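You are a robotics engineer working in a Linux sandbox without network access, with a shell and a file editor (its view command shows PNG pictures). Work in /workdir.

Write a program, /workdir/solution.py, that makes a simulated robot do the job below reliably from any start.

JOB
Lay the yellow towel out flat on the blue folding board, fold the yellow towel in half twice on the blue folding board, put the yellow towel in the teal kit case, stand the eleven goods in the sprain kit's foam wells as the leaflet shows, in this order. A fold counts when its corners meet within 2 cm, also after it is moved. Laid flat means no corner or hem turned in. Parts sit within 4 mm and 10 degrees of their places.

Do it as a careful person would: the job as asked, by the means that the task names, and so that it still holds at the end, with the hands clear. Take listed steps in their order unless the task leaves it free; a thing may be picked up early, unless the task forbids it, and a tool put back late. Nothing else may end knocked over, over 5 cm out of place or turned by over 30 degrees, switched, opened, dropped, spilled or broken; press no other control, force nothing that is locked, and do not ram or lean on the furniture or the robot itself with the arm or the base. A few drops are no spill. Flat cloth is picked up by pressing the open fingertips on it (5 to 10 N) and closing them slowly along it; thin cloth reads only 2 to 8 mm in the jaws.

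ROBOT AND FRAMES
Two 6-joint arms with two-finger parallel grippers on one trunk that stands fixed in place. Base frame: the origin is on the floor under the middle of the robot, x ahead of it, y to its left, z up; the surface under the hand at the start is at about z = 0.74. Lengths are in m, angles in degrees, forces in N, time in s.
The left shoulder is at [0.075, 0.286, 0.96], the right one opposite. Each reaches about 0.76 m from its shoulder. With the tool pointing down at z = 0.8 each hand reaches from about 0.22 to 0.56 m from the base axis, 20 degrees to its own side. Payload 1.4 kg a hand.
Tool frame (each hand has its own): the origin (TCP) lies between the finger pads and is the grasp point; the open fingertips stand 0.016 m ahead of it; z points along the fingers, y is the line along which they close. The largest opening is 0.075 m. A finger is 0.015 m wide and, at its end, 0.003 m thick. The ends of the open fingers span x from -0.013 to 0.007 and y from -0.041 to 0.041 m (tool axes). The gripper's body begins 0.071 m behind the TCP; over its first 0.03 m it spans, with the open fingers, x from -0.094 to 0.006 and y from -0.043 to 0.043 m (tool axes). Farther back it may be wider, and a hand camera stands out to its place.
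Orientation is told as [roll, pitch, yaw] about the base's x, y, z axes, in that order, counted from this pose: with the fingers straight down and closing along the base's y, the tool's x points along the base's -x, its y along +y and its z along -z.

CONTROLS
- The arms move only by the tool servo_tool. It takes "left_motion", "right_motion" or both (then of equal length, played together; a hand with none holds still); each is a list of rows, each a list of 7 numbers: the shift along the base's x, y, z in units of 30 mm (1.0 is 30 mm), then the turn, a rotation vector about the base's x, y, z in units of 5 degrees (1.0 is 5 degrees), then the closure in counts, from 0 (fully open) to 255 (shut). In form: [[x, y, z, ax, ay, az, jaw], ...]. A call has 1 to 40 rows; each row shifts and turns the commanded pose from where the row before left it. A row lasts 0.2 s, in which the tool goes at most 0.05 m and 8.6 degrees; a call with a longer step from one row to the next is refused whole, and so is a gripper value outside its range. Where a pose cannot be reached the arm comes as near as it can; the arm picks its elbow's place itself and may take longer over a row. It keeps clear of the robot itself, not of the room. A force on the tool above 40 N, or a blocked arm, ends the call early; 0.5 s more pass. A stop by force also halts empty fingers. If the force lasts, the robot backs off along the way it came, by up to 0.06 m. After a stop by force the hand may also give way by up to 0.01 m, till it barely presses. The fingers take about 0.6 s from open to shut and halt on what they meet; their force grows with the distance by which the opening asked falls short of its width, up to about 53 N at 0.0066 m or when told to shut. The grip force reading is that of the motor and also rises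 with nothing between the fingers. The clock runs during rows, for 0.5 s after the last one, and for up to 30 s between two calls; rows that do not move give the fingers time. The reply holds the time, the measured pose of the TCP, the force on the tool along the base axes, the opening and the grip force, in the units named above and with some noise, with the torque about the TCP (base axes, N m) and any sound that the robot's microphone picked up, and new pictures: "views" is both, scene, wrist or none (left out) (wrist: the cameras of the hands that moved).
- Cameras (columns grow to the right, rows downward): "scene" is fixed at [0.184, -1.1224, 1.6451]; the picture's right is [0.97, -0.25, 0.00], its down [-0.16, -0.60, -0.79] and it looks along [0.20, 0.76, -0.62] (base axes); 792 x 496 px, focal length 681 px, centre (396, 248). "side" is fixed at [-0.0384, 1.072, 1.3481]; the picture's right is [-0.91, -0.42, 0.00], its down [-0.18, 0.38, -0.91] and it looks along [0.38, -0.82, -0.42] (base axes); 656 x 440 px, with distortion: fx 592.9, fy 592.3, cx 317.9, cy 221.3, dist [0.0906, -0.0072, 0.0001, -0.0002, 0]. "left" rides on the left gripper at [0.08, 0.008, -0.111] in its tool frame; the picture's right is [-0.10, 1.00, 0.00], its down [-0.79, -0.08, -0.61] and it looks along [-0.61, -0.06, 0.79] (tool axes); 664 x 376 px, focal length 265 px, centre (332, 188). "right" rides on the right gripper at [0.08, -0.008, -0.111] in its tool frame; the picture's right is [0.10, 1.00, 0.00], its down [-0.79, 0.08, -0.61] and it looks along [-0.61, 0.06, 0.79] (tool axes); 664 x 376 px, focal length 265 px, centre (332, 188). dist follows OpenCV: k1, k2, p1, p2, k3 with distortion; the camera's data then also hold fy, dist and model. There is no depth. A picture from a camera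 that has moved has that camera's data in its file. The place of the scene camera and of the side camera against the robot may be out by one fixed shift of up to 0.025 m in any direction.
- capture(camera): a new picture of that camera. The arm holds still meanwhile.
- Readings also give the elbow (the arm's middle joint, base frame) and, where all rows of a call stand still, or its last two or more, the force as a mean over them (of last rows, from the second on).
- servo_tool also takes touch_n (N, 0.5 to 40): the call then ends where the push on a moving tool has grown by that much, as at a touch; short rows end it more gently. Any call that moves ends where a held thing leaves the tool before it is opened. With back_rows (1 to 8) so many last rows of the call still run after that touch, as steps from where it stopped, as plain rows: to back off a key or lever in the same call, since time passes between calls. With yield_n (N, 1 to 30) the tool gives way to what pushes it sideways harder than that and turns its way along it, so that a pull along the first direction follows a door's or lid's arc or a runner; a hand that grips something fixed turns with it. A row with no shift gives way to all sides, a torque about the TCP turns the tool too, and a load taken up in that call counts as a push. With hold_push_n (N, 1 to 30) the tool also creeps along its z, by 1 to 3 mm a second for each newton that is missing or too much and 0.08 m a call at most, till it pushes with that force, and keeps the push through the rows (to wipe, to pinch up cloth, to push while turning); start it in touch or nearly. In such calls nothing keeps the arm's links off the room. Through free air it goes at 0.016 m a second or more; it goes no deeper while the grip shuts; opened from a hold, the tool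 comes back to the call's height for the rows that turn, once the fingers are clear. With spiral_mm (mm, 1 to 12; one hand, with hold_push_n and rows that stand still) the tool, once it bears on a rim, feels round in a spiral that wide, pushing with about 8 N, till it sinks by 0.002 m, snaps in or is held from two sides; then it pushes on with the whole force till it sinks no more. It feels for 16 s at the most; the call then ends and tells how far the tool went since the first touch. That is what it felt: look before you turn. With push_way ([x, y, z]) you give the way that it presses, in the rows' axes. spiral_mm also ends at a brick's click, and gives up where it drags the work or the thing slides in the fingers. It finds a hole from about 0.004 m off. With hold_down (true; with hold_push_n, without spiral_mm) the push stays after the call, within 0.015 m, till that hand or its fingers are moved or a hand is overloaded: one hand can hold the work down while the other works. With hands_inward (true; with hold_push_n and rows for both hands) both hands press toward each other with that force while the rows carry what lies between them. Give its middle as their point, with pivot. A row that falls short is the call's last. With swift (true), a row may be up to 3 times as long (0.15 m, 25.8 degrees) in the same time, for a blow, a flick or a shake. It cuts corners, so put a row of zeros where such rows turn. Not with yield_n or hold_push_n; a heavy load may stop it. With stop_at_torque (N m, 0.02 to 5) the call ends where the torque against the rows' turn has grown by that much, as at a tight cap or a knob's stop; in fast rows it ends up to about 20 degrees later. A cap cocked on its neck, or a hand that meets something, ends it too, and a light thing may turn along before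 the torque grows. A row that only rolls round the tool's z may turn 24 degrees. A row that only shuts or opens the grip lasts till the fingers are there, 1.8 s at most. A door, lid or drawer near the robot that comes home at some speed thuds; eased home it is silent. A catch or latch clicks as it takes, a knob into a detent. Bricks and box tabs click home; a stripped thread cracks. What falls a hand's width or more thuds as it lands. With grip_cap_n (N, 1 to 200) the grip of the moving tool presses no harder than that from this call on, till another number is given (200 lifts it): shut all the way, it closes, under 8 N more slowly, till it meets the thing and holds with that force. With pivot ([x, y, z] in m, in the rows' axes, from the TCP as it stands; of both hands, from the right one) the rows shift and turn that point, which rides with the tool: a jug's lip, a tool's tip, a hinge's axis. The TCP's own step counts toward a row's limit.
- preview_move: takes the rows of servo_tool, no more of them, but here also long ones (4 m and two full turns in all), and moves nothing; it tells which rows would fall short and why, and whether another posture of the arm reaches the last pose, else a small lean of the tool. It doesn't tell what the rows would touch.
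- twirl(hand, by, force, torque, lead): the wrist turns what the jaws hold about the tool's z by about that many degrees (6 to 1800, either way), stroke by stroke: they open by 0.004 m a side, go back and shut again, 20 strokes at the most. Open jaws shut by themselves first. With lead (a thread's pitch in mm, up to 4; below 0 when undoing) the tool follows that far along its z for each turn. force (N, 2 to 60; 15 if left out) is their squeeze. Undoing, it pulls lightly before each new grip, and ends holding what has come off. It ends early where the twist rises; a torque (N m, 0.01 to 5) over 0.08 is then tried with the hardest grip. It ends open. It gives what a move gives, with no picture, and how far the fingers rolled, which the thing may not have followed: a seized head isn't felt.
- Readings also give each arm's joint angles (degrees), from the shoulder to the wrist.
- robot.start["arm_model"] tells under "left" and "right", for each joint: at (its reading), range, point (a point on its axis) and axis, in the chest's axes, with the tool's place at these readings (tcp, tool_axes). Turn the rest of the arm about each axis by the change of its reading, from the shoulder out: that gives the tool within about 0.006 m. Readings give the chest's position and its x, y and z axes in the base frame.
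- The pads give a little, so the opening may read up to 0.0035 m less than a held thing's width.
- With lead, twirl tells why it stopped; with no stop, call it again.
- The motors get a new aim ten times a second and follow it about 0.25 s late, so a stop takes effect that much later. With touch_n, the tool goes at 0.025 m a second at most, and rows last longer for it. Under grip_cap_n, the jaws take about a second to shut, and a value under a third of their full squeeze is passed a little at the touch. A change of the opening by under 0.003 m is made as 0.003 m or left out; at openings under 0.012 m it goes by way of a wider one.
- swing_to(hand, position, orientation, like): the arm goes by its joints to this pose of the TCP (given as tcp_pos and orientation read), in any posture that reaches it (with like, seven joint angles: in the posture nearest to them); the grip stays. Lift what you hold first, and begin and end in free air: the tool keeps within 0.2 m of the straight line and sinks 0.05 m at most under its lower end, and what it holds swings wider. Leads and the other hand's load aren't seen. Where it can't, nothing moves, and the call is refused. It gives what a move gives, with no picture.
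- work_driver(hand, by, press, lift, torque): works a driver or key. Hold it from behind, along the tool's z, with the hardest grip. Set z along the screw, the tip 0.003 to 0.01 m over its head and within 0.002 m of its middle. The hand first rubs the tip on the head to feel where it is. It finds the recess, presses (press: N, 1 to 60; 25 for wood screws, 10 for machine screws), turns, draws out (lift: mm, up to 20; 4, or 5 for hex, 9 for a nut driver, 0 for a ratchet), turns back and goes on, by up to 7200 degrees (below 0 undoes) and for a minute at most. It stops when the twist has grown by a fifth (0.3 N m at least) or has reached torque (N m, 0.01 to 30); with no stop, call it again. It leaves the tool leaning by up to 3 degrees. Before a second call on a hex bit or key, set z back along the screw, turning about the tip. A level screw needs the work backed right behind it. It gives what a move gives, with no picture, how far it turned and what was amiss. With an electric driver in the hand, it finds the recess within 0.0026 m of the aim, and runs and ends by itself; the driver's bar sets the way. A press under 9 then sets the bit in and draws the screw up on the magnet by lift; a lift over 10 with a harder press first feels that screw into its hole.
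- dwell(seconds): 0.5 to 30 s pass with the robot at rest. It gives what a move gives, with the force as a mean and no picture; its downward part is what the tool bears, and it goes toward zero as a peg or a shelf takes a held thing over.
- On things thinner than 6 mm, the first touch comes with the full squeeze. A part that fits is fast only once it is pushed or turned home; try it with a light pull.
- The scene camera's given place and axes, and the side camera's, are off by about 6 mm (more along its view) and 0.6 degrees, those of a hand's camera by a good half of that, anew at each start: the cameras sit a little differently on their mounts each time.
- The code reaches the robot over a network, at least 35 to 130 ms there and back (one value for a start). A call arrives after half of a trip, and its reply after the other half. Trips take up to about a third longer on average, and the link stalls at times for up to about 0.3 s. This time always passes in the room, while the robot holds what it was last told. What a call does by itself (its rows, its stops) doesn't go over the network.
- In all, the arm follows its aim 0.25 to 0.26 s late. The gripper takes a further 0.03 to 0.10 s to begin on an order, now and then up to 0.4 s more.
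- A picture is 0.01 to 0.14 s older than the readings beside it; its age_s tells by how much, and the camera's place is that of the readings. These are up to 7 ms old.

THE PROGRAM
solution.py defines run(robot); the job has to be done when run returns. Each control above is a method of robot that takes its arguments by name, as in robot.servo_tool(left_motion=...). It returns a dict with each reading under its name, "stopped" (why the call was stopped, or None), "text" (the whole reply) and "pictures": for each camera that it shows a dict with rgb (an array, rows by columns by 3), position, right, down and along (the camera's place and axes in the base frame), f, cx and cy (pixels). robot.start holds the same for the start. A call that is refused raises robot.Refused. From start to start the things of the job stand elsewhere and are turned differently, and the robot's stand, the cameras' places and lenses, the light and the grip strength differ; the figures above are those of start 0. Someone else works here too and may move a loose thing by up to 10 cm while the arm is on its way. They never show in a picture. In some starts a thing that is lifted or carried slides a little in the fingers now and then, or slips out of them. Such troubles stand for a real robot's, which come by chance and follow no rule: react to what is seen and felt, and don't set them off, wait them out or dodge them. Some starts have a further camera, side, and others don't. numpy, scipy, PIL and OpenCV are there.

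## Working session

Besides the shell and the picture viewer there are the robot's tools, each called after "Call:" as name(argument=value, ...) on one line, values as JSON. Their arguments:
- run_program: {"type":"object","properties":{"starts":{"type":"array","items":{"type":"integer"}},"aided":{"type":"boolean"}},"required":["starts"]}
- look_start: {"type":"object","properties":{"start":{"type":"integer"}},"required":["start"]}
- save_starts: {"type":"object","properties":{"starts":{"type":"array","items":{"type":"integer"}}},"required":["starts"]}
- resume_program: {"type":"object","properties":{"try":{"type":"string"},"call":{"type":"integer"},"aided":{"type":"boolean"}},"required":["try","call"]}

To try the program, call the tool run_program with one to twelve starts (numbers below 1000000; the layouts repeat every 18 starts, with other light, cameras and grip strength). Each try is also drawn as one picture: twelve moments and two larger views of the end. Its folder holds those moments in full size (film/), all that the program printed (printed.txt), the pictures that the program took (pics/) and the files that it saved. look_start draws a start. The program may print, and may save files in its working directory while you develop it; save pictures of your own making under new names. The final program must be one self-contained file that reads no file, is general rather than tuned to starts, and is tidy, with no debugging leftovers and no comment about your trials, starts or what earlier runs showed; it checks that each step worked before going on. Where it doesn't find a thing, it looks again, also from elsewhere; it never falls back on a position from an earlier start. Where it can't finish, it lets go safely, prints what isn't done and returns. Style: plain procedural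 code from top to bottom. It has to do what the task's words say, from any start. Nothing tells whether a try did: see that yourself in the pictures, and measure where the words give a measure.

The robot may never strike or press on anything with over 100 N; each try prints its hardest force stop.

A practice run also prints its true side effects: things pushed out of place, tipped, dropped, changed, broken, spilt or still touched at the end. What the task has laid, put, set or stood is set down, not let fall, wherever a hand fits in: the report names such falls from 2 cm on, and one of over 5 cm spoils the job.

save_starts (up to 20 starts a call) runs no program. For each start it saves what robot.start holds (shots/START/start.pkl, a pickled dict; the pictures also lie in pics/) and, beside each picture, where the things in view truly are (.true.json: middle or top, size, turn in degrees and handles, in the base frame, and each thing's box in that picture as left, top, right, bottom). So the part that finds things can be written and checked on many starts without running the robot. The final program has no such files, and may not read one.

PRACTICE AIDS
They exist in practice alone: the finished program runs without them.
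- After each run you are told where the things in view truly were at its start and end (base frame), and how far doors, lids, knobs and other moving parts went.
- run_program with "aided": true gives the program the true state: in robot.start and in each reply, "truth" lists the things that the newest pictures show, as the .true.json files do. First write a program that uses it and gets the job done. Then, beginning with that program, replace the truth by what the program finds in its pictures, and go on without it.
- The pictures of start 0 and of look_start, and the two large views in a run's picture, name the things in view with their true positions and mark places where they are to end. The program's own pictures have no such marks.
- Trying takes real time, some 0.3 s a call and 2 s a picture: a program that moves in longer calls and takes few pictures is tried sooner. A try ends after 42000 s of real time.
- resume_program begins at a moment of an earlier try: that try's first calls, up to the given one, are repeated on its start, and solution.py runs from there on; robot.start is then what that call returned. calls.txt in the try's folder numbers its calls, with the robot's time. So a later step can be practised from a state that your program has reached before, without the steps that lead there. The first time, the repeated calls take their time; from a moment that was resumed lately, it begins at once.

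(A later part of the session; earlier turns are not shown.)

Call:
run_program(starts=[36,37,38,39,40,41,42,43,44,45,46,49], aided=true)

```text
start 36: the program ran to its end; ended at 1163 s after 513 calls; force stops 0; side effects: none; picture: runs/027_start36/film.png
truly, at the start (base frame, m): yellow towel middle [0.484, 0.161, 0.764], its own corners [[0.491, 0.249, 0.749], [0.431, 0.143, 0.748], [0.468, 0.025, 0.749], [0.57, 0.229, 0.75]], 35% lying open; blue folding board top [0.455, 0.2, 0.746], turned -90.0 degrees; teal kit case top [0.385, -0.151, 0.744], turned -89.0 degrees; teal kit case middle [0.447, -0.149, 0.752], turned -89.0 degrees; beige crepe bandage middle [0.335, -0.411, 0.765], turned -124.0 degrees; beige crepe bandage middle [0.637, -0.318, 0.765], turned -33.0 degrees; blue spray can middle [0.465, -0.419, 0.785], turned 43.0 degrees; green balm jar middle [0.61, -0.478, 0.76], turned 62.0 degrees; white strapping roll middle [0.647, -0.413, 0.752], turned 93.0 degrees; white strapping roll middle [0.44, -0.511, 0.752], turned 53.0 degrees; red plaster box middle [0.462, -0.343, 0.767], turned -37.0 degrees; pink saline vial middle [0.474, -0.294, 0.766], turned -7.0 degrees; pink saline vial middle [0.349, -0.358, 0.766], turned -178.0 degrees; pink saline vial middle [0.577, -0.366, 0.766], turned 151.0 degrees; pink saline vial middle [0.313, -0.471, 0.766], turned 5.0 degrees
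truly, at the end (base frame, m): yellow towel middle [0.451, 0.164, 0.751], its own corners [[0.338, 0.012, 0.749], [0.531, 0.036, 0.752], [0.578, 0.299, 0.749], [0.294, 0.286, 0.749]], 85% lying open; blue folding board top [0.455, 0.2, 0.746], turned -90.0 degrees; teal kit case top [0.385, -0.151, 0.744], turned -89.0 degrees; teal kit case middle [0.447, -0.149, 0.752], turned -89.0 degrees; beige crepe bandage middle [0.335, -0.411, 0.765], turned -124.0 degrees; beige crepe bandage middle [0.637, -0.318, 0.765], turned -33.0 degrees; blue spray can middle [0.465, -0.419, 0.785], turned 43.0 degrees; green balm jar middle [0.61, -0.478, 0.76], turned 62.0 degrees; white strapping roll middle [0.647, -0.413, 0.752], turned 93.0 degrees; white strapping roll middle [0.44, -0.511, 0.752], turned 53.0 degrees; red plaster box middle [0.462, -0.343, 0.767], turned -37.0 degrees; pink saline vial middle [0.474, -0.294, 0.766], turned -7.0 degrees; pink saline vial middle [0.349, -0.358, 0.766], turned -178.0 degrees; pink saline vial middle [0.577, -0.366, 0.766], turned 151.0 degrees; pink saline vial middle [0.313, -0.471, 0.766], turned 5.0 degrees
Not done: folding the towel and putting it in the case and standing the goods in their wells (dev time).

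start 37: the program ran to its end; ended at 638 s after 290 calls; force stops 0; side effects: none; picture: runs/027_start37/film.png
truly, at the start (base frame, m): yellow towel middle [0.399, 0.265, 0.766], its own corners [[0.364, 0.347, 0.749], [0.363, 0.227, 0.75], [0.472, 0.271, 0.754], [0.417, 0.357, 0.749]], 38% lying open; blue folding board top [0.405, 0.25, 0.746], turned -90.0 degrees; teal kit case top [0.328, -0.118, 0.744], turned -83.0 degrees; teal kit case middle [0.39, -0.111, 0.752], turned -83.0 degrees; beige crepe bandage middle [0.376, -0.329, 0.765], turned 164.0 degrees; beige crepe bandage middle [0.446, -0.394, 0.765], turned -107.0 degrees; blue spray can middle [0.242, -0.299, 0.785], turned 178.0 degrees; green balm jar middle [0.326, -0.433, 0.76], turned 59.0 degrees; white strapping roll middle [0.495, -0.287, 0.752], turned 64.0 degrees; white strapping roll middle [0.246, -0.373, 0.752], turned -144.0 degrees; red plaster box middle [0.629, -0.352, 0.767], turned 67.0 degrees; pink saline vial middle [0.619, -0.125, 0.766], turned -108.0 degrees; pink saline vial middle [0.704, -0.347, 0.766], turned -109.0 degrees; pink saline vial middle [0.548, -0.377, 0.766], turned 77.0 degrees; pink saline vial middle [0.604, -0.246, 0.766], turned -39.0 degrees
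truly, at the end (base frame, m): yellow towel middle [0.328, -0.12, 0.757], its own corners [[0.391, -0.059, 0.765], [0.389, -0.042, 0.762], [0.396, -0.047, 0.75], [0.387, -0.048, 0.748]], 26% lying open; blue folding board top [0.405, 0.25, 0.746], turned -90.0 degrees; teal kit case top [0.328, -0.118, 0.744], turned -83.0 degrees; teal kit case middle [0.39, -0.111, 0.752], turned -83.0 degrees; beige crepe bandage middle [0.376, -0.329, 0.765], turned 164.0 degrees; beige crepe bandage middle [0.446, -0.394, 0.765], turned -107.0 degrees; blue spray can middle [0.242, -0.299, 0.785], turned 178.0 degrees; green balm jar middle [0.326, -0.433, 0.76], turned 59.0 degrees; white strapping roll middle [0.495, -0.287, 0.752], turned 64.0 degrees; white strapping roll middle [0.246, -0.373, 0.752], turned -144.0 degrees; red plaster box middle [0.629, -0.352, 0.767], turned 67.0 degrees; pink saline vial middle [0.619, -0.125, 0.766], turned -108.0 degrees; pink saline vial middle [0.704, -0.347, 0.766], turned -109.0 degrees; pink saline vial middle [0.548, -0.377, 0.766], turned 77.0 degrees; pink saline vial middle [0.604, -0.246, 0.766], turned -39.0 degrees
   call 133 stopped: stopped in row 4 (left hand): the held thing left the tool; the commanded pose is now the measured one

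start 38: the program ran to its end; ended at 784 s after 367 calls; force stops 0; side effects: none; picture: runs/027_start38/film.png
truly, at the start (base frame, m): yellow towel middle [0.408, 0.326, 0.767], its own corners [[0.359, 0.409, 0.749], [0.38, 0.289, 0.749], [0.486, 0.227, 0.749], [0.434, 0.41, 0.749]], 35% lying open; blue folding board top [0.455, 0.35, 0.746], turned -90.0 degrees; teal kit case top [0.376, 0.015, 0.744], turned -95.0 degrees; teal kit case middle [0.439, 0.009, 0.752], turned -95.0 degrees; beige crepe bandage middle [0.456, -0.177, 0.765], turned 105.0 degrees; beige crepe bandage middle [0.367, -0.161, 0.765], turned -7.0 degrees; blue spray can middle [0.51, -0.264, 0.785], turned -131.0 degrees; green balm jar middle [0.635, -0.343, 0.76], turned 33.0 degrees; white strapping roll middle [0.593, -0.239, 0.752], turned 39.0 degrees; white strapping roll middle [0.457, -0.386, 0.752], turned 90.0 degrees; red plaster box middle [0.597, -0.166, 0.767], turned 72.0 degrees; pink saline vial middle [0.264, -0.19, 0.766], turned 137.0 degrees; pink saline vial middle [0.38, -0.24, 0.766], turned 103.0 degrees; pink saline vial middle [0.313, -0.164, 0.766], turned 104.0 degrees; pink saline vial middle [0.417, -0.301, 0.766], turned 24.0 degrees
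truly, at the end (base frame, m): yellow towel middle [0.373, 0.011, 0.757], its own corners [[0.443, 0.066, 0.764], [0.439, 0.083, 0.762], [0.447, 0.074, 0.751], [0.441, 0.075, 0.747]], 26% lying open; blue folding board top [0.455, 0.35, 0.746], turned -90.0 degrees; teal kit case top [0.376, 0.015, 0.744], turned -95.0 degrees; teal kit case middle [0.439, 0.009, 0.752], turned -95.0 degrees; beige crepe bandage middle [0.456, -0.177, 0.765], turned 105.0 degrees; beige crepe bandage middle [0.367, -0.161, 0.765], turned -7.0 degrees; blue spray can middle [0.51, -0.264, 0.785], turned -131.0 degrees; green balm jar middle [0.635, -0.343, 0.76], turned 33.0 degrees; white strapping roll middle [0.593, -0.239, 0.752], turned 39.0 degrees; white strapping roll middle [0.457, -0.386, 0.752], turned 90.0 degrees; red plaster box middle [0.597, -0.166, 0.767], turned 72.0 degrees; pink saline vial middle [0.264, -0.19, 0.766], turned 137.0 degrees; pink saline vial middle [0.38, -0.24, 0.766], turned 103.0 degrees; pink saline vial middle [0.313, -0.164, 0.766], turned 104.0 degrees; pink saline vial middle [0.417, -0.301, 0.766], turned 24.0 degrees
   call 32 stopped: stopped in row 5 (right hand): the arm was blocked; the commanded pose is now the measured one
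   call 33 stopped: stopped in row 3 (right hand): the arm was blocked; the commanded pose is now the measured one
   call 34 stopped: stopped in row 2 (right hand): the arm was blocked; the commanded pose is now the measured one
   call 35 stopped: stopped in row 2 (right hand): the arm was blocked; the commanded pose is now the measured one

start 39: the program ran to its end; ended at 1033 s after 477 calls; force stops 0; side effects: none; picture: runs/027_start39/film.png
truly, at the start (base frame, m): yellow towel middle [0.337, 0.341, 0.763], its own corners [[0.314, 0.432, 0.749], [0.291, 0.312, 0.748], [0.392, 0.185, 0.749], [0.41, 0.408, 0.749]], 43% lying open; blue folding board top [0.355, 0.35, 0.746], turned -90.0 degrees; teal kit case top [0.257, 0.024, 0.744], turned -89.0 degrees; teal kit case middle [0.319, 0.025, 0.752], turned -89.0 degrees; beige crepe bandage middle [0.177, -0.277, 0.765], turned 18.0 degrees; beige crepe bandage middle [0.466, -0.339, 0.765], turned 82.0 degrees; blue spray can middle [0.368, -0.284, 0.785], turned -136.0 degrees; green balm jar middle [0.306, -0.375, 0.76], turned -137.0 degrees; white strapping roll middle [0.456, -0.27, 0.752], turned 60.0 degrees; white strapping roll middle [0.324, -0.145, 0.752], turned 154.0 degrees; red plaster box middle [0.433, -0.204, 0.767], turned -81.0 degrees; pink saline vial middle [0.319, -0.212, 0.766], turned 92.0 degrees; pink saline vial middle [0.515, -0.24, 0.766], turned 150.0 degrees; pink saline vial middle [0.556, -0.28, 0.766], turned -105.0 degrees; pink saline vial middle [0.399, -0.372, 0.766], turned -7.0 degrees
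truly, at the end (base frame, m): yellow towel middle [0.257, 0.014, 0.758], its own corners [[0.32, 0.083, 0.753], [0.319, 0.096, 0.76], [0.319, 0.086, 0.768], [0.321, 0.078, 0.747]], 25% lying open; blue folding board top [0.355, 0.35, 0.746], turned -90.0 degrees; teal kit case top [0.257, 0.024, 0.744], turned -89.0 degrees; teal kit case middle [0.319, 0.025, 0.752], turned -89.0 degrees; beige crepe bandage middle [0.177, -0.277, 0.765], turned 18.0 degrees; beige crepe bandage middle [0.466, -0.339, 0.765], turned 82.0 degrees; blue spray can middle [0.368, -0.284, 0.785], turned -136.0 degrees; green balm jar middle [0.306, -0.375, 0.76], turned -137.0 degrees; white strapping roll middle [0.456, -0.27, 0.752], turned 60.0 degrees; white strapping roll middle [0.324, -0.145, 0.752], turned 154.0 degrees; red plaster box middle [0.433, -0.204, 0.767], turned -81.0 degrees; pink saline vial middle [0.319, -0.212, 0.766], turned 92.0 degrees; pink saline vial middle [0.515, -0.24, 0.766], turned 150.0 degrees; pink saline vial middle [0.556, -0.28, 0.766], turned -105.0 degrees; pink saline vial middle [0.399, -0.372, 0.766], turned -7.0 degrees

start 40: the program ran to its end; ended at 943 s after 410 calls; force stops 0; side effects: none; picture: runs/027_start40/film.png
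truly, at the start (base frame, m): yellow towel middle [0.395, 0.272, 0.763], its own corners [[0.387, 0.357, 0.749], [0.334, 0.247, 0.749], [0.462, 0.127, 0.749], [0.454, 0.323, 0.749]], 46% lying open; blue folding board top [0.405, 0.25, 0.746], turned -90.0 degrees; teal kit case top [0.306, -0.077, 0.744], turned -92.0 degrees; teal kit case middle [0.369, -0.079, 0.752], turned -92.0 degrees; beige crepe bandage middle [0.325, -0.295, 0.765], turned 122.0 degrees; beige crepe bandage middle [0.508, -0.339, 0.765], turned -109.0 degrees; blue spray can middle [0.382, -0.46, 0.785], turned -139.0 degrees; green balm jar middle [0.579, -0.245, 0.76], turned 69.0 degrees; white strapping roll middle [0.578, -0.456, 0.752], turned -117.0 degrees; white strapping roll middle [0.403, -0.375, 0.752], turned 60.0 degrees; red plaster box middle [0.239, -0.337, 0.767], turned 135.0 degrees; pink saline vial middle [0.337, -0.406, 0.766], turned 150.0 degrees; pink saline vial middle [0.277, -0.49, 0.766], turned -40.0 degrees; pink saline vial middle [0.662, -0.318, 0.766], turned 133.0 degrees; pink saline vial middle [0.643, -0.359, 0.766], turned 125.0 degrees
truly, at the end (base frame, m): yellow towel middle [0.311, -0.075, 0.757], its own corners [[0.389, -0.013, 0.747], [0.391, -0.024, 0.754], [0.393, -0.026, 0.761], [0.379, -0.023, 0.764]], 25% lying open; blue folding board top [0.405, 0.25, 0.746], turned -90.0 degrees; teal kit case top [0.306, -0.077, 0.744], turned -92.0 degrees; teal kit case middle [0.369, -0.079, 0.752], turned -92.0 degrees; beige crepe bandage middle [0.325, -0.295, 0.765], turned 122.0 degrees; beige crepe bandage middle [0.508, -0.339, 0.765], turned -109.0 degrees; blue spray can middle [0.382, -0.46, 0.785], turned -139.0 degrees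; green balm jar middle [0.579, -0.245, 0.76], turned 69.0 degrees; white strapping roll middle [0.578, -0.456, 0.752], turned -117.0 degrees; white strapping roll middle [0.403, -0.375, 0.752], turned 60.0 degrees; red plaster box middle [0.239, -0.337, 0.767], turned 135.0 degrees; pink saline vial middle [0.337, -0.406, 0.766], turned 150.0 degrees; pink saline vial middle [0.277, -0.49, 0.766], turned -40.0 degrees; pink saline vial middle [0.662, -0.318, 0.766], turned 133.0 degrees; pink saline vial middle [0.643, -0.359, 0.766], turned 125.0 degrees

start 41: the program ran to its end; ended at 1132 s after 491 calls; force stops 0; side effects: none; picture: runs/027_start41/film.png
truly, at the start (base frame, m): yellow towel middle [0.378, 0.231, 0.763], its own corners [[0.373, 0.321, 0.749], [0.329, 0.204, 0.749], [0.368, 0.112, 0.772], [0.458, 0.285, 0.749]], 34% lying open; blue folding board top [0.405, 0.2, 0.746], turned -90.0 degrees; teal kit case top [0.312, -0.127, 0.744], turned -90.0 degrees; teal kit case middle [0.375, -0.127, 0.752], turned -90.0 degrees; beige crepe bandage middle [0.223, -0.321, 0.765], turned 98.0 degrees; beige crepe bandage middle [0.442, -0.366, 0.765], turned -90.0 degrees; blue spray can middle [0.548, -0.344, 0.785], turned -57.0 degrees; green balm jar middle [0.308, -0.521, 0.76], turned 176.0 degrees; white strapping roll middle [0.318, -0.329, 0.752], turned -147.0 degrees; white strapping roll middle [0.393, -0.298, 0.752], turned -165.0 degrees; red plaster box middle [0.549, -0.423, 0.767], turned -6.0 degrees; pink saline vial middle [0.255, -0.459, 0.766], turned -81.0 degrees; pink saline vial middle [0.497, -0.354, 0.766], turned 143.0 degrees; pink saline vial middle [0.583, -0.271, 0.766], turned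 -25.0 degrees; pink saline vial middle [0.632, -0.263, 0.766], turned 38.0 degrees
truly, at the end (base frame, m): yellow towel middle [0.314, -0.123, 0.756], its own corners [[0.379, -0.06, 0.767], [0.379, -0.052, 0.747], [0.382, -0.05, 0.754], [0.375, -0.046, 0.76]], 26% lying open; blue folding board top [0.405, 0.2, 0.746], turned -90.0 degrees; teal kit case top [0.312, -0.127, 0.744], turned -90.0 degrees; teal kit case middle [0.375, -0.127, 0.752], turned -90.0 degrees; beige crepe bandage middle [0.223, -0.321, 0.765], turned 98.0 degrees; beige crepe bandage middle [0.442, -0.366, 0.765], turned -90.0 degrees; blue spray can middle [0.548, -0.344, 0.785], turned -57.0 degrees; green balm jar middle [0.308, -0.521, 0.76], turned 176.0 degrees; white strapping roll middle [0.318, -0.329, 0.752], turned -147.0 degrees; white strapping roll middle [0.393, -0.298, 0.752], turned -165.0 degrees; red plaster box middle [0.549, -0.423, 0.767], turned -6.0 degrees; pink saline vial middle [0.255, -0.459, 0.766], turned -81.0 degrees; pink saline vial middle [0.497, -0.354, 0.766], turned 143.0 degrees; pink saline vial middle [0.583, -0.271, 0.766], turned -25.0 degrees; pink saline vial middle [0.632, -0.263, 0.766], turned 38.0 degrees

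start 42: the program ran to its end; ended at 939 s after 376 calls; force stops 0; side effects: none; picture: runs/027_start42/film.png
truly, at the start (base frame, m): yellow towel middle [0.496, 0.319, 0.767], its own corners [[0.468, 0.394, 0.749], [0.47, 0.284, 0.749], [0.556, 0.2, 0.796], [0.539, 0.406, 0.749]], 37% lying open; blue folding board top [0.455, 0.3, 0.746], turned -90.0 degrees; teal kit case top [0.424, -0.032, 0.744], turned -90.0 degrees; teal kit case middle [0.487, -0.032, 0.752], turned -90.0 degrees; beige crepe bandage middle [0.486, -0.387, 0.765], turned 67.0 degrees; beige crepe bandage middle [0.61, -0.195, 0.765], turned -18.0 degrees; blue spray can middle [0.571, -0.401, 0.785], turned -25.0 degrees; green balm jar middle [0.379, -0.392, 0.76], turned 169.0 degrees; white strapping roll middle [0.435, -0.207, 0.752], turned -123.0 degrees; white strapping roll middle [0.338, -0.23, 0.752], turned -73.0 degrees; red plaster box middle [0.603, -0.313, 0.767], turned 149.0 degrees; pink saline vial middle [0.314, -0.359, 0.766], turned 30.0 degrees; pink saline vial middle [0.506, -0.25, 0.766], turned -140.0 degrees; pink saline vial middle [0.53, -0.301, 0.766], turned -74.0 degrees; pink saline vial middle [0.427, -0.281, 0.766], turned 111.0 degrees
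truly, at the end (base frame, m): yellow towel middle [0.495, 0.308, 0.755], its own corners [[0.44, 0.246, 0.759], [0.483, 0.372, 0.749], [0.602, 0.179, 0.749], [0.323, 0.26, 0.752]], 55% lying open; blue folding board top [0.455, 0.3, 0.746], turned -90.0 degrees; teal kit case top [0.424, -0.032, 0.744], turned -90.0 degrees; teal kit case middle [0.487, -0.032, 0.752], turned -90.0 degrees; beige crepe bandage middle [0.486, -0.387, 0.765], turned 67.0 degrees; beige crepe bandage middle [0.61, -0.195, 0.765], turned -18.0 degrees; blue spray can middle [0.571, -0.401, 0.785], turned -25.0 degrees; green balm jar middle [0.379, -0.392, 0.76], turned 169.0 degrees; white strapping roll middle [0.435, -0.207, 0.752], turned -123.0 degrees; white strapping roll middle [0.338, -0.23, 0.752], turned -73.0 degrees; red plaster box middle [0.603, -0.313, 0.767], turned 149.0 degrees; pink saline vial middle [0.314, -0.359, 0.766], turned 30.0 degrees; pink saline vial middle [0.506, -0.25, 0.766], turned -140.0 degrees; pink saline vial middle [0.53, -0.301, 0.766], turned -74.0 degrees; pink saline vial middle [0.427, -0.281, 0.766], turned 111.0 degrees
   call 10 stopped: stopped in row 6 (left hand): the held thing left the tool; the commanded pose is now the measured one
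   call 53 stopped: stopped in row 6 (left hand): the held thing left the tool; the commanded pose is now the measured one
Not done: folding the towel and putting it in the case and standing the goods in their wells (dev time).

start 43: the program ran to its end; ended at 996 s after 413 calls; force stops 0; side effects: none; picture: runs/027_start43/film.png
truly, at the start (base frame, m): yellow towel middle [0.38, 0.325, 0.766], its own corners [[0.336, 0.399, 0.749], [0.36, 0.285, 0.748], [0.507, 0.227, 0.749], [0.407, 0.405, 0.749]], 41% lying open; blue folding board top [0.355, 0.35, 0.746], turned -90.0 degrees; teal kit case top [0.284, 0.028, 0.744], turned -90.0 degrees; teal kit case middle [0.347, 0.028, 0.752], turned -90.0 degrees; beige crepe bandage middle [0.25, -0.212, 0.765], turned -116.0 degrees; beige crepe bandage middle [0.402, -0.32, 0.765], turned -118.0 degrees; blue spray can middle [0.465, -0.296, 0.785], turned 175.0 degrees; green balm jar middle [0.314, -0.315, 0.76], turned 150.0 degrees; white strapping roll middle [0.436, -0.15, 0.752], turned 137.0 degrees; white strapping roll middle [0.214, -0.31, 0.752], turned -73.0 degrees; red plaster box middle [0.566, -0.17, 0.767], turned 71.0 degrees; pink saline vial middle [0.293, -0.134, 0.766], turned 149.0 degrees; pink saline vial middle [0.59, -0.059, 0.766], turned -1.0 degrees; pink saline vial middle [0.511, -0.292, 0.766], turned 131.0 degrees; pink saline vial middle [0.512, -0.169, 0.766], turned -13.0 degrees
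truly, at the end (base frame, m): yellow towel middle [0.413, 0.376, 0.75], its own corners [[0.576, 0.271, 0.743], [0.482, 0.422, 0.749], [0.255, 0.5, 0.749], [0.308, 0.211, 0.76]], 91% lying open; blue folding board top [0.355, 0.35, 0.746], turned -90.0 degrees; teal kit case top [0.284, 0.028, 0.744], turned -90.0 degrees; teal kit case middle [0.347, 0.028, 0.752], turned -90.0 degrees; beige crepe bandage middle [0.25, -0.212, 0.765], turned -116.0 degrees; beige crepe bandage middle [0.402, -0.32, 0.765], turned -118.0 degrees; blue spray can middle [0.465, -0.296, 0.785], turned 175.0 degrees; green balm jar middle [0.314, -0.315, 0.76], turned 150.0 degrees; white strapping roll middle [0.436, -0.15, 0.752], turned 137.0 degrees; white strapping roll middle [0.214, -0.31, 0.752], turned -73.0 degrees; red plaster box middle [0.566, -0.17, 0.767], turned 71.0 degrees; pink saline vial middle [0.293, -0.134, 0.766], turned 149.0 degrees; pink saline vial middle [0.59, -0.059, 0.766], turned -1.0 degrees; pink saline vial middle [0.511, -0.292, 0.766], turned 131.0 degrees; pink saline vial middle [0.512, -0.169, 0.766], turned -13.0 degrees
   call 143 stopped: stopped in row 4 (left hand): the held thing left the tool; the commanded pose is now the measured one
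Not done: folding the towel and putting it in the case and standing the goods in their wells (dev time).

start 44: the program ran to its end; ended at 1050 s after 428 calls; force stops 0; side effects: none; picture: runs/027_start44/film.png
truly, at the start (base frame, m): yellow towel middle [0.353, 0.254, 0.764], its own corners [[0.352, 0.348, 0.749], [0.3, 0.232, 0.749], [0.345, 0.116, 0.749], [0.429, 0.313, 0.749]], 34% lying open; blue folding board top [0.355, 0.25, 0.746], turned -90.0 degrees; teal kit case top [0.275, -0.091, 0.744], turned -89.0 degrees; teal kit case middle [0.337, -0.09, 0.752], turned -89.0 degrees; beige crepe bandage middle [0.226, -0.282, 0.765], turned -110.0 degrees; beige crepe bandage middle [0.297, -0.349, 0.765], turned -16.0 degrees; blue spray can middle [0.568, -0.32, 0.785], turned -39.0 degrees; green balm jar middle [0.461, -0.493, 0.76], turned 81.0 degrees; white strapping roll middle [0.334, -0.453, 0.752], turned 60.0 degrees; white strapping roll middle [0.401, -0.396, 0.752], turned 0.0 degrees; red plaster box middle [0.465, -0.293, 0.767], turned 28.0 degrees; pink saline vial middle [0.318, -0.246, 0.766], turned -135.0 degrees; pink saline vial middle [0.4, -0.255, 0.766], turned 14.0 degrees; pink saline vial middle [0.528, -0.235, 0.766], turned 1.0 degrees; pink saline vial middle [0.25, -0.485, 0.766], turned 96.0 degrees; leaflet middle [0.719, -0.147, 0.873], turned -86.0 degrees
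truly, at the end (base frame, m): yellow towel middle [0.432, 0.199, 0.756], its own corners [[0.352, 0.191, 0.748], [0.273, 0.29, 0.749], [0.546, 0.314, 0.75], [0.49, 0.137, 0.749]], 59% lying open; blue folding board top [0.355, 0.25, 0.746], turned -90.0 degrees; teal kit case top [0.275, -0.091, 0.744], turned -89.0 degrees; teal kit case middle [0.337, -0.09, 0.752], turned -89.0 degrees; beige crepe bandage middle [0.226, -0.282, 0.765], turned -110.0 degrees; beige crepe bandage middle [0.297, -0.349, 0.765], turned -16.0 degrees; blue spray can middle [0.568, -0.32, 0.785], turned -39.0 degrees; green balm jar middle [0.461, -0.493, 0.76], turned 81.0 degrees; white strapping roll middle [0.334, -0.453, 0.752], turned 60.0 degrees; white strapping roll middle [0.401, -0.396, 0.752], turned 0.0 degrees; red plaster box middle [0.465, -0.293, 0.767], turned 28.0 degrees; pink saline vial middle [0.318, -0.246, 0.766], turned -135.0 degrees; pink saline vial middle [0.4, -0.255, 0.766], turned 14.0 degrees; pink saline vial middle [0.528, -0.235, 0.766], turned 1.0 degrees; pink saline vial middle [0.25, -0.485, 0.766], turned 96.0 degrees
   call 251 stopped: stopped in row 3 (left hand): the held thing left the tool; the commanded pose is now the measured one
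Not done: folding the towel and putting it in the case and standing the goods in their wells (dev time).

start 45: the program ran to its end; ended at 1119 s after 504 calls; force stops 0; side effects: none; picture: runs/027_start45/film.png
truly, at the start (base frame, m): yellow towel middle [0.484, 0.253, 0.764], its own corners [[0.482, 0.336, 0.749], [0.431, 0.223, 0.749], [0.489, 0.122, 0.753], [0.547, 0.31, 0.749]], 35% lying open; blue folding board top [0.455, 0.3, 0.746], turned -90.0 degrees; teal kit case top [0.365, -0.081, 0.744], turned -89.0 degrees; teal kit case middle [0.427, -0.08, 0.752], turned -89.0 degrees; beige crepe bandage middle [0.284, -0.276, 0.765], turned -137.0 degrees; beige crepe bandage middle [0.505, -0.276, 0.765], turned -102.0 degrees; blue spray can middle [0.666, -0.255, 0.785], turned 173.0 degrees; green balm jar middle [0.397, -0.31, 0.76], turned 124.0 degrees; white strapping roll middle [0.585, -0.311, 0.752], turned 12.0 degrees; white strapping roll middle [0.593, -0.402, 0.752], turned 104.0 degrees; red plaster box middle [0.724, -0.347, 0.767], turned -92.0 degrees; pink saline vial middle [0.688, -0.06, 0.766], turned -113.0 degrees; pink saline vial middle [0.564, -0.257, 0.766], turned 85.0 degrees; pink saline vial middle [0.656, -0.126, 0.766], turned 51.0 degrees; pink saline vial middle [0.526, -0.397, 0.766], turned -16.0 degrees
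truly, at the end (base frame, m): yellow towel middle [0.366, -0.08, 0.757], its own corners [[0.432, -0.006, 0.753], [0.425, -0.004, 0.76], [0.429, -0.019, 0.767], [0.43, -0.009, 0.747]], 25% lying open; blue folding board top [0.455, 0.3, 0.746], turned -90.0 degrees; teal kit case top [0.365, -0.081, 0.744], turned -89.0 degrees; teal kit case middle [0.427, -0.08, 0.752], turned -89.0 degrees; beige crepe bandage middle [0.284, -0.276, 0.765], turned -137.0 degrees; beige crepe bandage middle [0.505, -0.276, 0.765], turned -102.0 degrees; blue spray can middle [0.666, -0.255, 0.785], turned 173.0 degrees; green balm jar middle [0.397, -0.31, 0.76], turned 124.0 degrees; white strapping roll middle [0.585, -0.311, 0.752], turned 12.0 degrees; white strapping roll middle [0.593, -0.402, 0.752], turned 104.0 degrees; red plaster box middle [0.724, -0.347, 0.767], turned -92.0 degrees; pink saline vial middle [0.688, -0.06, 0.766], turned -113.0 degrees; pink saline vial middle [0.564, -0.257, 0.766], turned 85.0 degrees; pink saline vial middle [0.656, -0.126, 0.766], turned 51.0 degrees; pink saline vial middle [0.526, -0.397, 0.766], turned -16.0 degrees

start 46: the program ran to its end; ended at 1111 s after 490 calls; force stops 0; side effects: none; picture: runs/027_start46/film.png
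truly, at the start (base frame, m): yellow towel middle [0.434, 0.375, 0.764], its own corners [[0.446, 0.458, 0.749], [0.378, 0.359, 0.748], [0.427, 0.231, 0.765], [0.513, 0.413, 0.75]], 40% lying open; blue folding board top [0.455, 0.35, 0.746], turned -90.0 degrees; teal kit case top [0.391, 0.009, 0.744], turned -92.0 degrees; teal kit case middle [0.453, 0.007, 0.752], turned -92.0 degrees; beige crepe bandage middle [0.329, -0.176, 0.765], turned -111.0 degrees; beige crepe bandage middle [0.737, -0.314, 0.765], turned -101.0 degrees; blue spray can middle [0.495, -0.386, 0.785], turned 24.0 degrees; green balm jar middle [0.537, -0.314, 0.76], turned -156.0 degrees; white strapping roll middle [0.42, -0.219, 0.752], turned -122.0 degrees; white strapping roll middle [0.343, -0.346, 0.752], turned 118.0 degrees; red plaster box middle [0.573, -0.154, 0.767], turned -109.0 degrees; pink saline vial middle [0.486, -0.174, 0.766], turned -161.0 degrees; pink saline vial middle [0.58, -0.253, 0.766], turned -77.0 degrees; pink saline vial middle [0.399, -0.28, 0.766], turned -13.0 degrees; pink saline vial middle [0.597, -0.301, 0.766], turned 36.0 degrees
truly, at the end (base frame, m): yellow towel middle [0.463, 0.298, 0.753], its own corners [[0.293, 0.404, 0.753], [0.587, 0.434, 0.755], [0.555, 0.174, 0.749], [0.394, 0.155, 0.75]], 77% lying open; blue folding board top [0.455, 0.35, 0.746], turned -90.0 degrees; teal kit case top [0.391, 0.009, 0.744], turned -92.0 degrees; teal kit case middle [0.453, 0.007, 0.752], turned -92.0 degrees; beige crepe bandage middle [0.329, -0.176, 0.765], turned -111.0 degrees; beige crepe bandage middle [0.737, -0.314, 0.765], turned -101.0 degrees; blue spray can middle [0.495, -0.386, 0.785], turned 24.0 degrees; green balm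 jar middle [0.537, -0.314, 0.76], turned -156.0 degrees; white strapping roll middle [0.42, -0.219, 0.752], turned -122.0 degrees; white strapping roll middle [0.343, -0.346, 0.752], turned 118.0 degrees; red plaster box middle [0.573, -0.154, 0.767], turned -109.0 degrees; pink saline vial middle [0.486, -0.174, 0.766], turned -161.0 degrees; pink saline vial middle [0.58, -0.253, 0.766], turned -77.0 degrees; pink saline vial middle [0.399, -0.28, 0.766], turned -13.0 degrees; pink saline vial middle [0.597, -0.301, 0.766], turned 36.0 degrees
   call 349 stopped: stopped in row 5 (left hand): the held thing left the tool; the commanded pose is now the measured one
Not done: folding the towel and putting it in the case and standing the goods in their wells (dev time).

start 49: the program ran to its end; ended at 417 s after 212 calls; force stops 0; side effects: none; picture: runs/027_start49/film.png
truly, at the start (base frame, m): yellow towel middle [0.4, 0.268, 0.766], its own corners [[0.416, 0.35, 0.749], [0.349, 0.249, 0.748], [0.385, 0.146, 0.749], [0.476, 0.313, 0.75]], 37% lying open; blue folding board top [0.455, 0.25, 0.746], turned -90.0 degrees; teal kit case top [0.381, -0.102, 0.744], turned -87.0 degrees; teal kit case middle [0.443, -0.098, 0.752], turned -87.0 degrees; beige crepe bandage middle [0.428, -0.355, 0.765], turned 169.0 degrees; beige crepe bandage middle [0.336, -0.297, 0.765], turned -94.0 degrees; blue spray can middle [0.56, -0.351, 0.785], turned -151.0 degrees; green balm jar middle [0.295, -0.361, 0.76], turned -105.0 degrees; white strapping roll middle [0.42, -0.268, 0.752], turned -110.0 degrees; white strapping roll middle [0.518, -0.463, 0.752], turned -44.0 degrees; red plaster box middle [0.773, -0.393, 0.767], turned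 -15.0 degrees; pink saline vial middle [0.548, -0.252, 0.766], turned -74.0 degrees; pink saline vial middle [0.411, -0.426, 0.766], turned 146.0 degrees; pink saline vial middle [0.64, -0.323, 0.766], turned 37.0 degrees; pink saline vial middle [0.476, -0.298, 0.766], turned -127.0 degrees
truly, at the end (base frame, m): yellow towel middle [0.4, 0.268, 0.766], its own corners [[0.416, 0.35, 0.749], [0.349, 0.249, 0.748], [0.385, 0.146, 0.749], [0.476, 0.313, 0.75]], 37% lying open; blue folding board top [0.455, 0.25, 0.746], turned -90.0 degrees; teal kit case top [0.381, -0.102, 0.744], turned -87.0 degrees; teal kit case middle [0.443, -0.098, 0.752], turned -87.0 degrees; beige crepe bandage middle [0.576, -0.066, 0.769], turned 172.0 degrees; beige crepe bandage middle [0.573, -0.013, 0.769], turned -92.0 degrees; blue spray can middle [0.58, -0.118, 0.789], turned -148.0 degrees; green balm jar middle [0.583, -0.171, 0.764], turned -142.0 degrees; white strapping roll middle [0.518, -0.066, 0.756], turned -109.0 degrees; white strapping roll middle [0.517, -0.016, 0.756], turned -21.0 degrees; red plaster box middle [0.519, -0.111, 0.771], turned -87.0 degrees; pink saline vial middle [0.537, -0.151, 0.77], turned -71.0 degrees; pink saline vial middle [0.539, -0.182, 0.77], turned 148.0 degrees; pink saline vial middle [0.509, -0.184, 0.77], turned 48.0 degrees; pink saline vial middle [0.508, -0.153, 0.77], turned -123.0 degrees
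   call 113 stopped: stopped in row 40 (right hand): the arm was blocked; the commanded pose is now the measured one
```

```bash
cd /workdir && cat > tmp/flow2.py <<'E'
import sys,re,glob
run=sys.argv[1]
for d in sorted(glob.glob(f'/workdir/runs/{run}_start*'),key=lambda s:int(s.split('start')[-1])):
    out=[]
    for l in open(d+'/dev.txt'):
        m=re.match(r'\[(\w+) m(\d+) c\d+ t(\d+) r(\d+) sp([\d.]+)/(\S+) v\d+\] ?(\[[^\]]*\])?',l)
        if m: out.append({'L1':'m%s:%s'%(m[2],m[5]),'tail':'t','apex':'a'}.get(m[1],'%s.%s@%s[%s]'%(m[1],m[2],m[4],(m[7] or '[]')[1:-1].split()[m[1]!='L2'] if m[7] else '')))
        elif l.startswith('MISSED'): out.append('!'+'_'.join(l.split()[2:5]))
        elif l.startswith('gap'): out.append('g'+l.split()[1][:-2])
        elif l.startswith('stage') and 'False' in l: out.append('X'+l.split()[1])
        elif l.startswith('FORCED'): out.append('FORCED')
        elif l.startswith('FOLDEDPICK'): out.append('\n     P'+l.split()[1][3:])
        elif l.startswith('DEVERR'): out.append('ERR')
        elif l.startswith('held') and out and 'P' in out[-1]: out.append('w'+l.split()[2])
    print(d.split('start')[-1],' '.join(out))
E
python tmp/flow2.py 027
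```

```text
36 m1:0.35 t a m4:0.82 m5:0.98 L2.6@24[9] g2 g6 L4.7@29[20] g19 X2 X1 
     P31 w3.5 t a m10:0.97 m11:1.00 L2.12@54[5] g3 g4 L4.13@58[18] g18 bay.14@62[26] g29 X3 X2 
     P37 w7.4 t !hangs_too_short) m16:0.42 t a m19:0.58 t !hangs_too_short) m21:0.38 t a m24:0.73 m25:0.99 L2.26@115[4] g1 g1 L4.27@119[15] g13 bay.28@124[16] g8 FORCED X2 
     P25 w3.5 t a
37 m1:0.36 t a m4:0.98 L2.5@23[12] g2 g6 L4.6@28[15] g15 bay.7@35[14] g13 FORCED X2 
     P37 w3.9 t a m10:0.59 t a m13:0.98 L2.14@71[9] g1 g3 L4.15@76[17] g18 bay.16@83[17] g15
38 m1:0.34 t a m4:0.97 m5:1.00 L2.6@27[13] g2 g2 L4.7@32[19] g18 X2 X1 
     P25 w3.5 t a m10:0.97 L2.11@51[10] g1 g4 L4.12@56[19] g15 bay.13@62[19] g17 FORCED X2 
     P31 w3.5 t a m16:0.98 L2.17@82[13] g1 g8 L4.18@87[15] g15 bay.19@93[17] g16
39 m1:0.42 t a m4:0.98 L2.5@19[10] g6 g9 L4.6@23[15] g14 bay.7@30[13] g13 FORCED X2 
     P31 w5.0 t a m10:0.97 m11:0.95 m12:1.00 m13:1.00 L2.14@60[14] g1 g11 L4.15@64[21] g15 bay.16@69[20] g19 X3 X2 
     P37 w3.9 t a m19:0.48 t a m22:0.97 L2.23@104[11] g1 g7 L4.24@108[16] g17 bay.25@115[18] g10
40 m1:0.44 t a !is_out_of m4:0.46 t a m7:0.45 t a m10:0.93 m11:0.99 L2.12@56[15] g2 g7 L4.13@60[15] g15 bay.14@66[13] g14 FORCED X2 
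     P37 w6.4 t !hangs_too_short) m16:0.45 t a m19:0.96 m20:0.98 L2.21@101[28] g3 g9 L4.22@106[17] g15 bay.23@111[14] g15
41 m1:0.30 t a m4:0.84 m5:0.98 L2.6@25[8] g1 g1 L4.7@30[18] g17 bay.8@37[20] g16 FORCED X2 
     P25 !closed_on_nothing) m9:0.26 t a m12:0.74 m13:0.74 m14:0.74 m15:0.74 m16:0.74 t a m19:0.98 L2.20@81[11] g1 g6 L4.21@86[21] g22 X2 X1 
     P31 w3.5 t a m24:0.97 m25:0.96 m26:0.99 m27:0.99 L2.28@118[10] g1 g5 L4.29@123[13] g12 bay.30@128[15] g12
42 m1:0.37 t a m4:0.63 m5:0.61 t a m8:0.51 t a m11:0.52 t a m14:0.70 m15:0.87 m16:0.97 m17:0.99 L2.18@84[19] g0 g2 L4.19@89[18] g16 bay.20@95[17] g13 FORCED X2 
     P31 w2.3 t a m23:0.75 !is_out_of m24:0.77
43 m1:0.39 t a !slipped)_MISSED_the m4:0.84 m5:0.99 L2.6@33[9] g7 g10 !is_out_of L2.7@34[9] X2 g1 g9 L4.8@40[20] g19 X2 X1 
     P37 w3.7 t a m11:0.54 t a m14:0.48 t a m17:0.78 m18:0.76 m19:0.97 m20:0.99 L2.21@105[9] g1 g8 L4.22@110[25] g23 X2 X1 
     P25 w2.2 t a
44 m1:0.34 t a m4:0.87 m5:0.88 m6:0.86 m7:0.89 m8:0.88 t a m11:0.90 m12:0.99 m13:1.00 L2.14@68[12] g2 g2 L4.15@72[75] X2 X1 
     P25 w3.0 t a m18:0.81 m19:0.99 L2.20@97[3] g2 g3 L4.21@102[17] g17 bay.22@108[16] g14 FORCED X2 
     P31 w3.2 t a
45 m1:0.33 t !hangs_too_short) m3:0.48 t a !is_out_of m6:0.43 t a m9:0.55 !closed_on_nothing) m10:0.55 t a m13:0.93 m14:0.99 L2.15@59[8] g1 g4 L4.16@63[18] g17 bay.17@69[22] g16 FORCED X2 
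     P31 w2.3 t a m20:0.79 m21:0.69 !is_not_where m22:0.69 !is_not_where m23:0.69 !is_not_where m24:0.69 t !hangs_too_short) m26:0.47 t a m29:0.97 L2.30@115[10] g1 g5 L4.31@120[16] g15 bay.32@125[16] g15
46 m1:0.37 t a m4:0.98 m5:0.88 m6:0.85 m7:1.00 L2.8@34[6] g1 g8 L4.9@39[16] g15 bay.10@45[18] g17 X3 X2 
     P37 w3.6 t a m13:0.75 m14:0.97 L2.15@72[17] g1 g5 L4.16@77[30] g22 X2 X1 
     P25 w2.6 t !is_not_where m18:0.59 t a m21:0.35 t a m24:0.49 t a
49 
```

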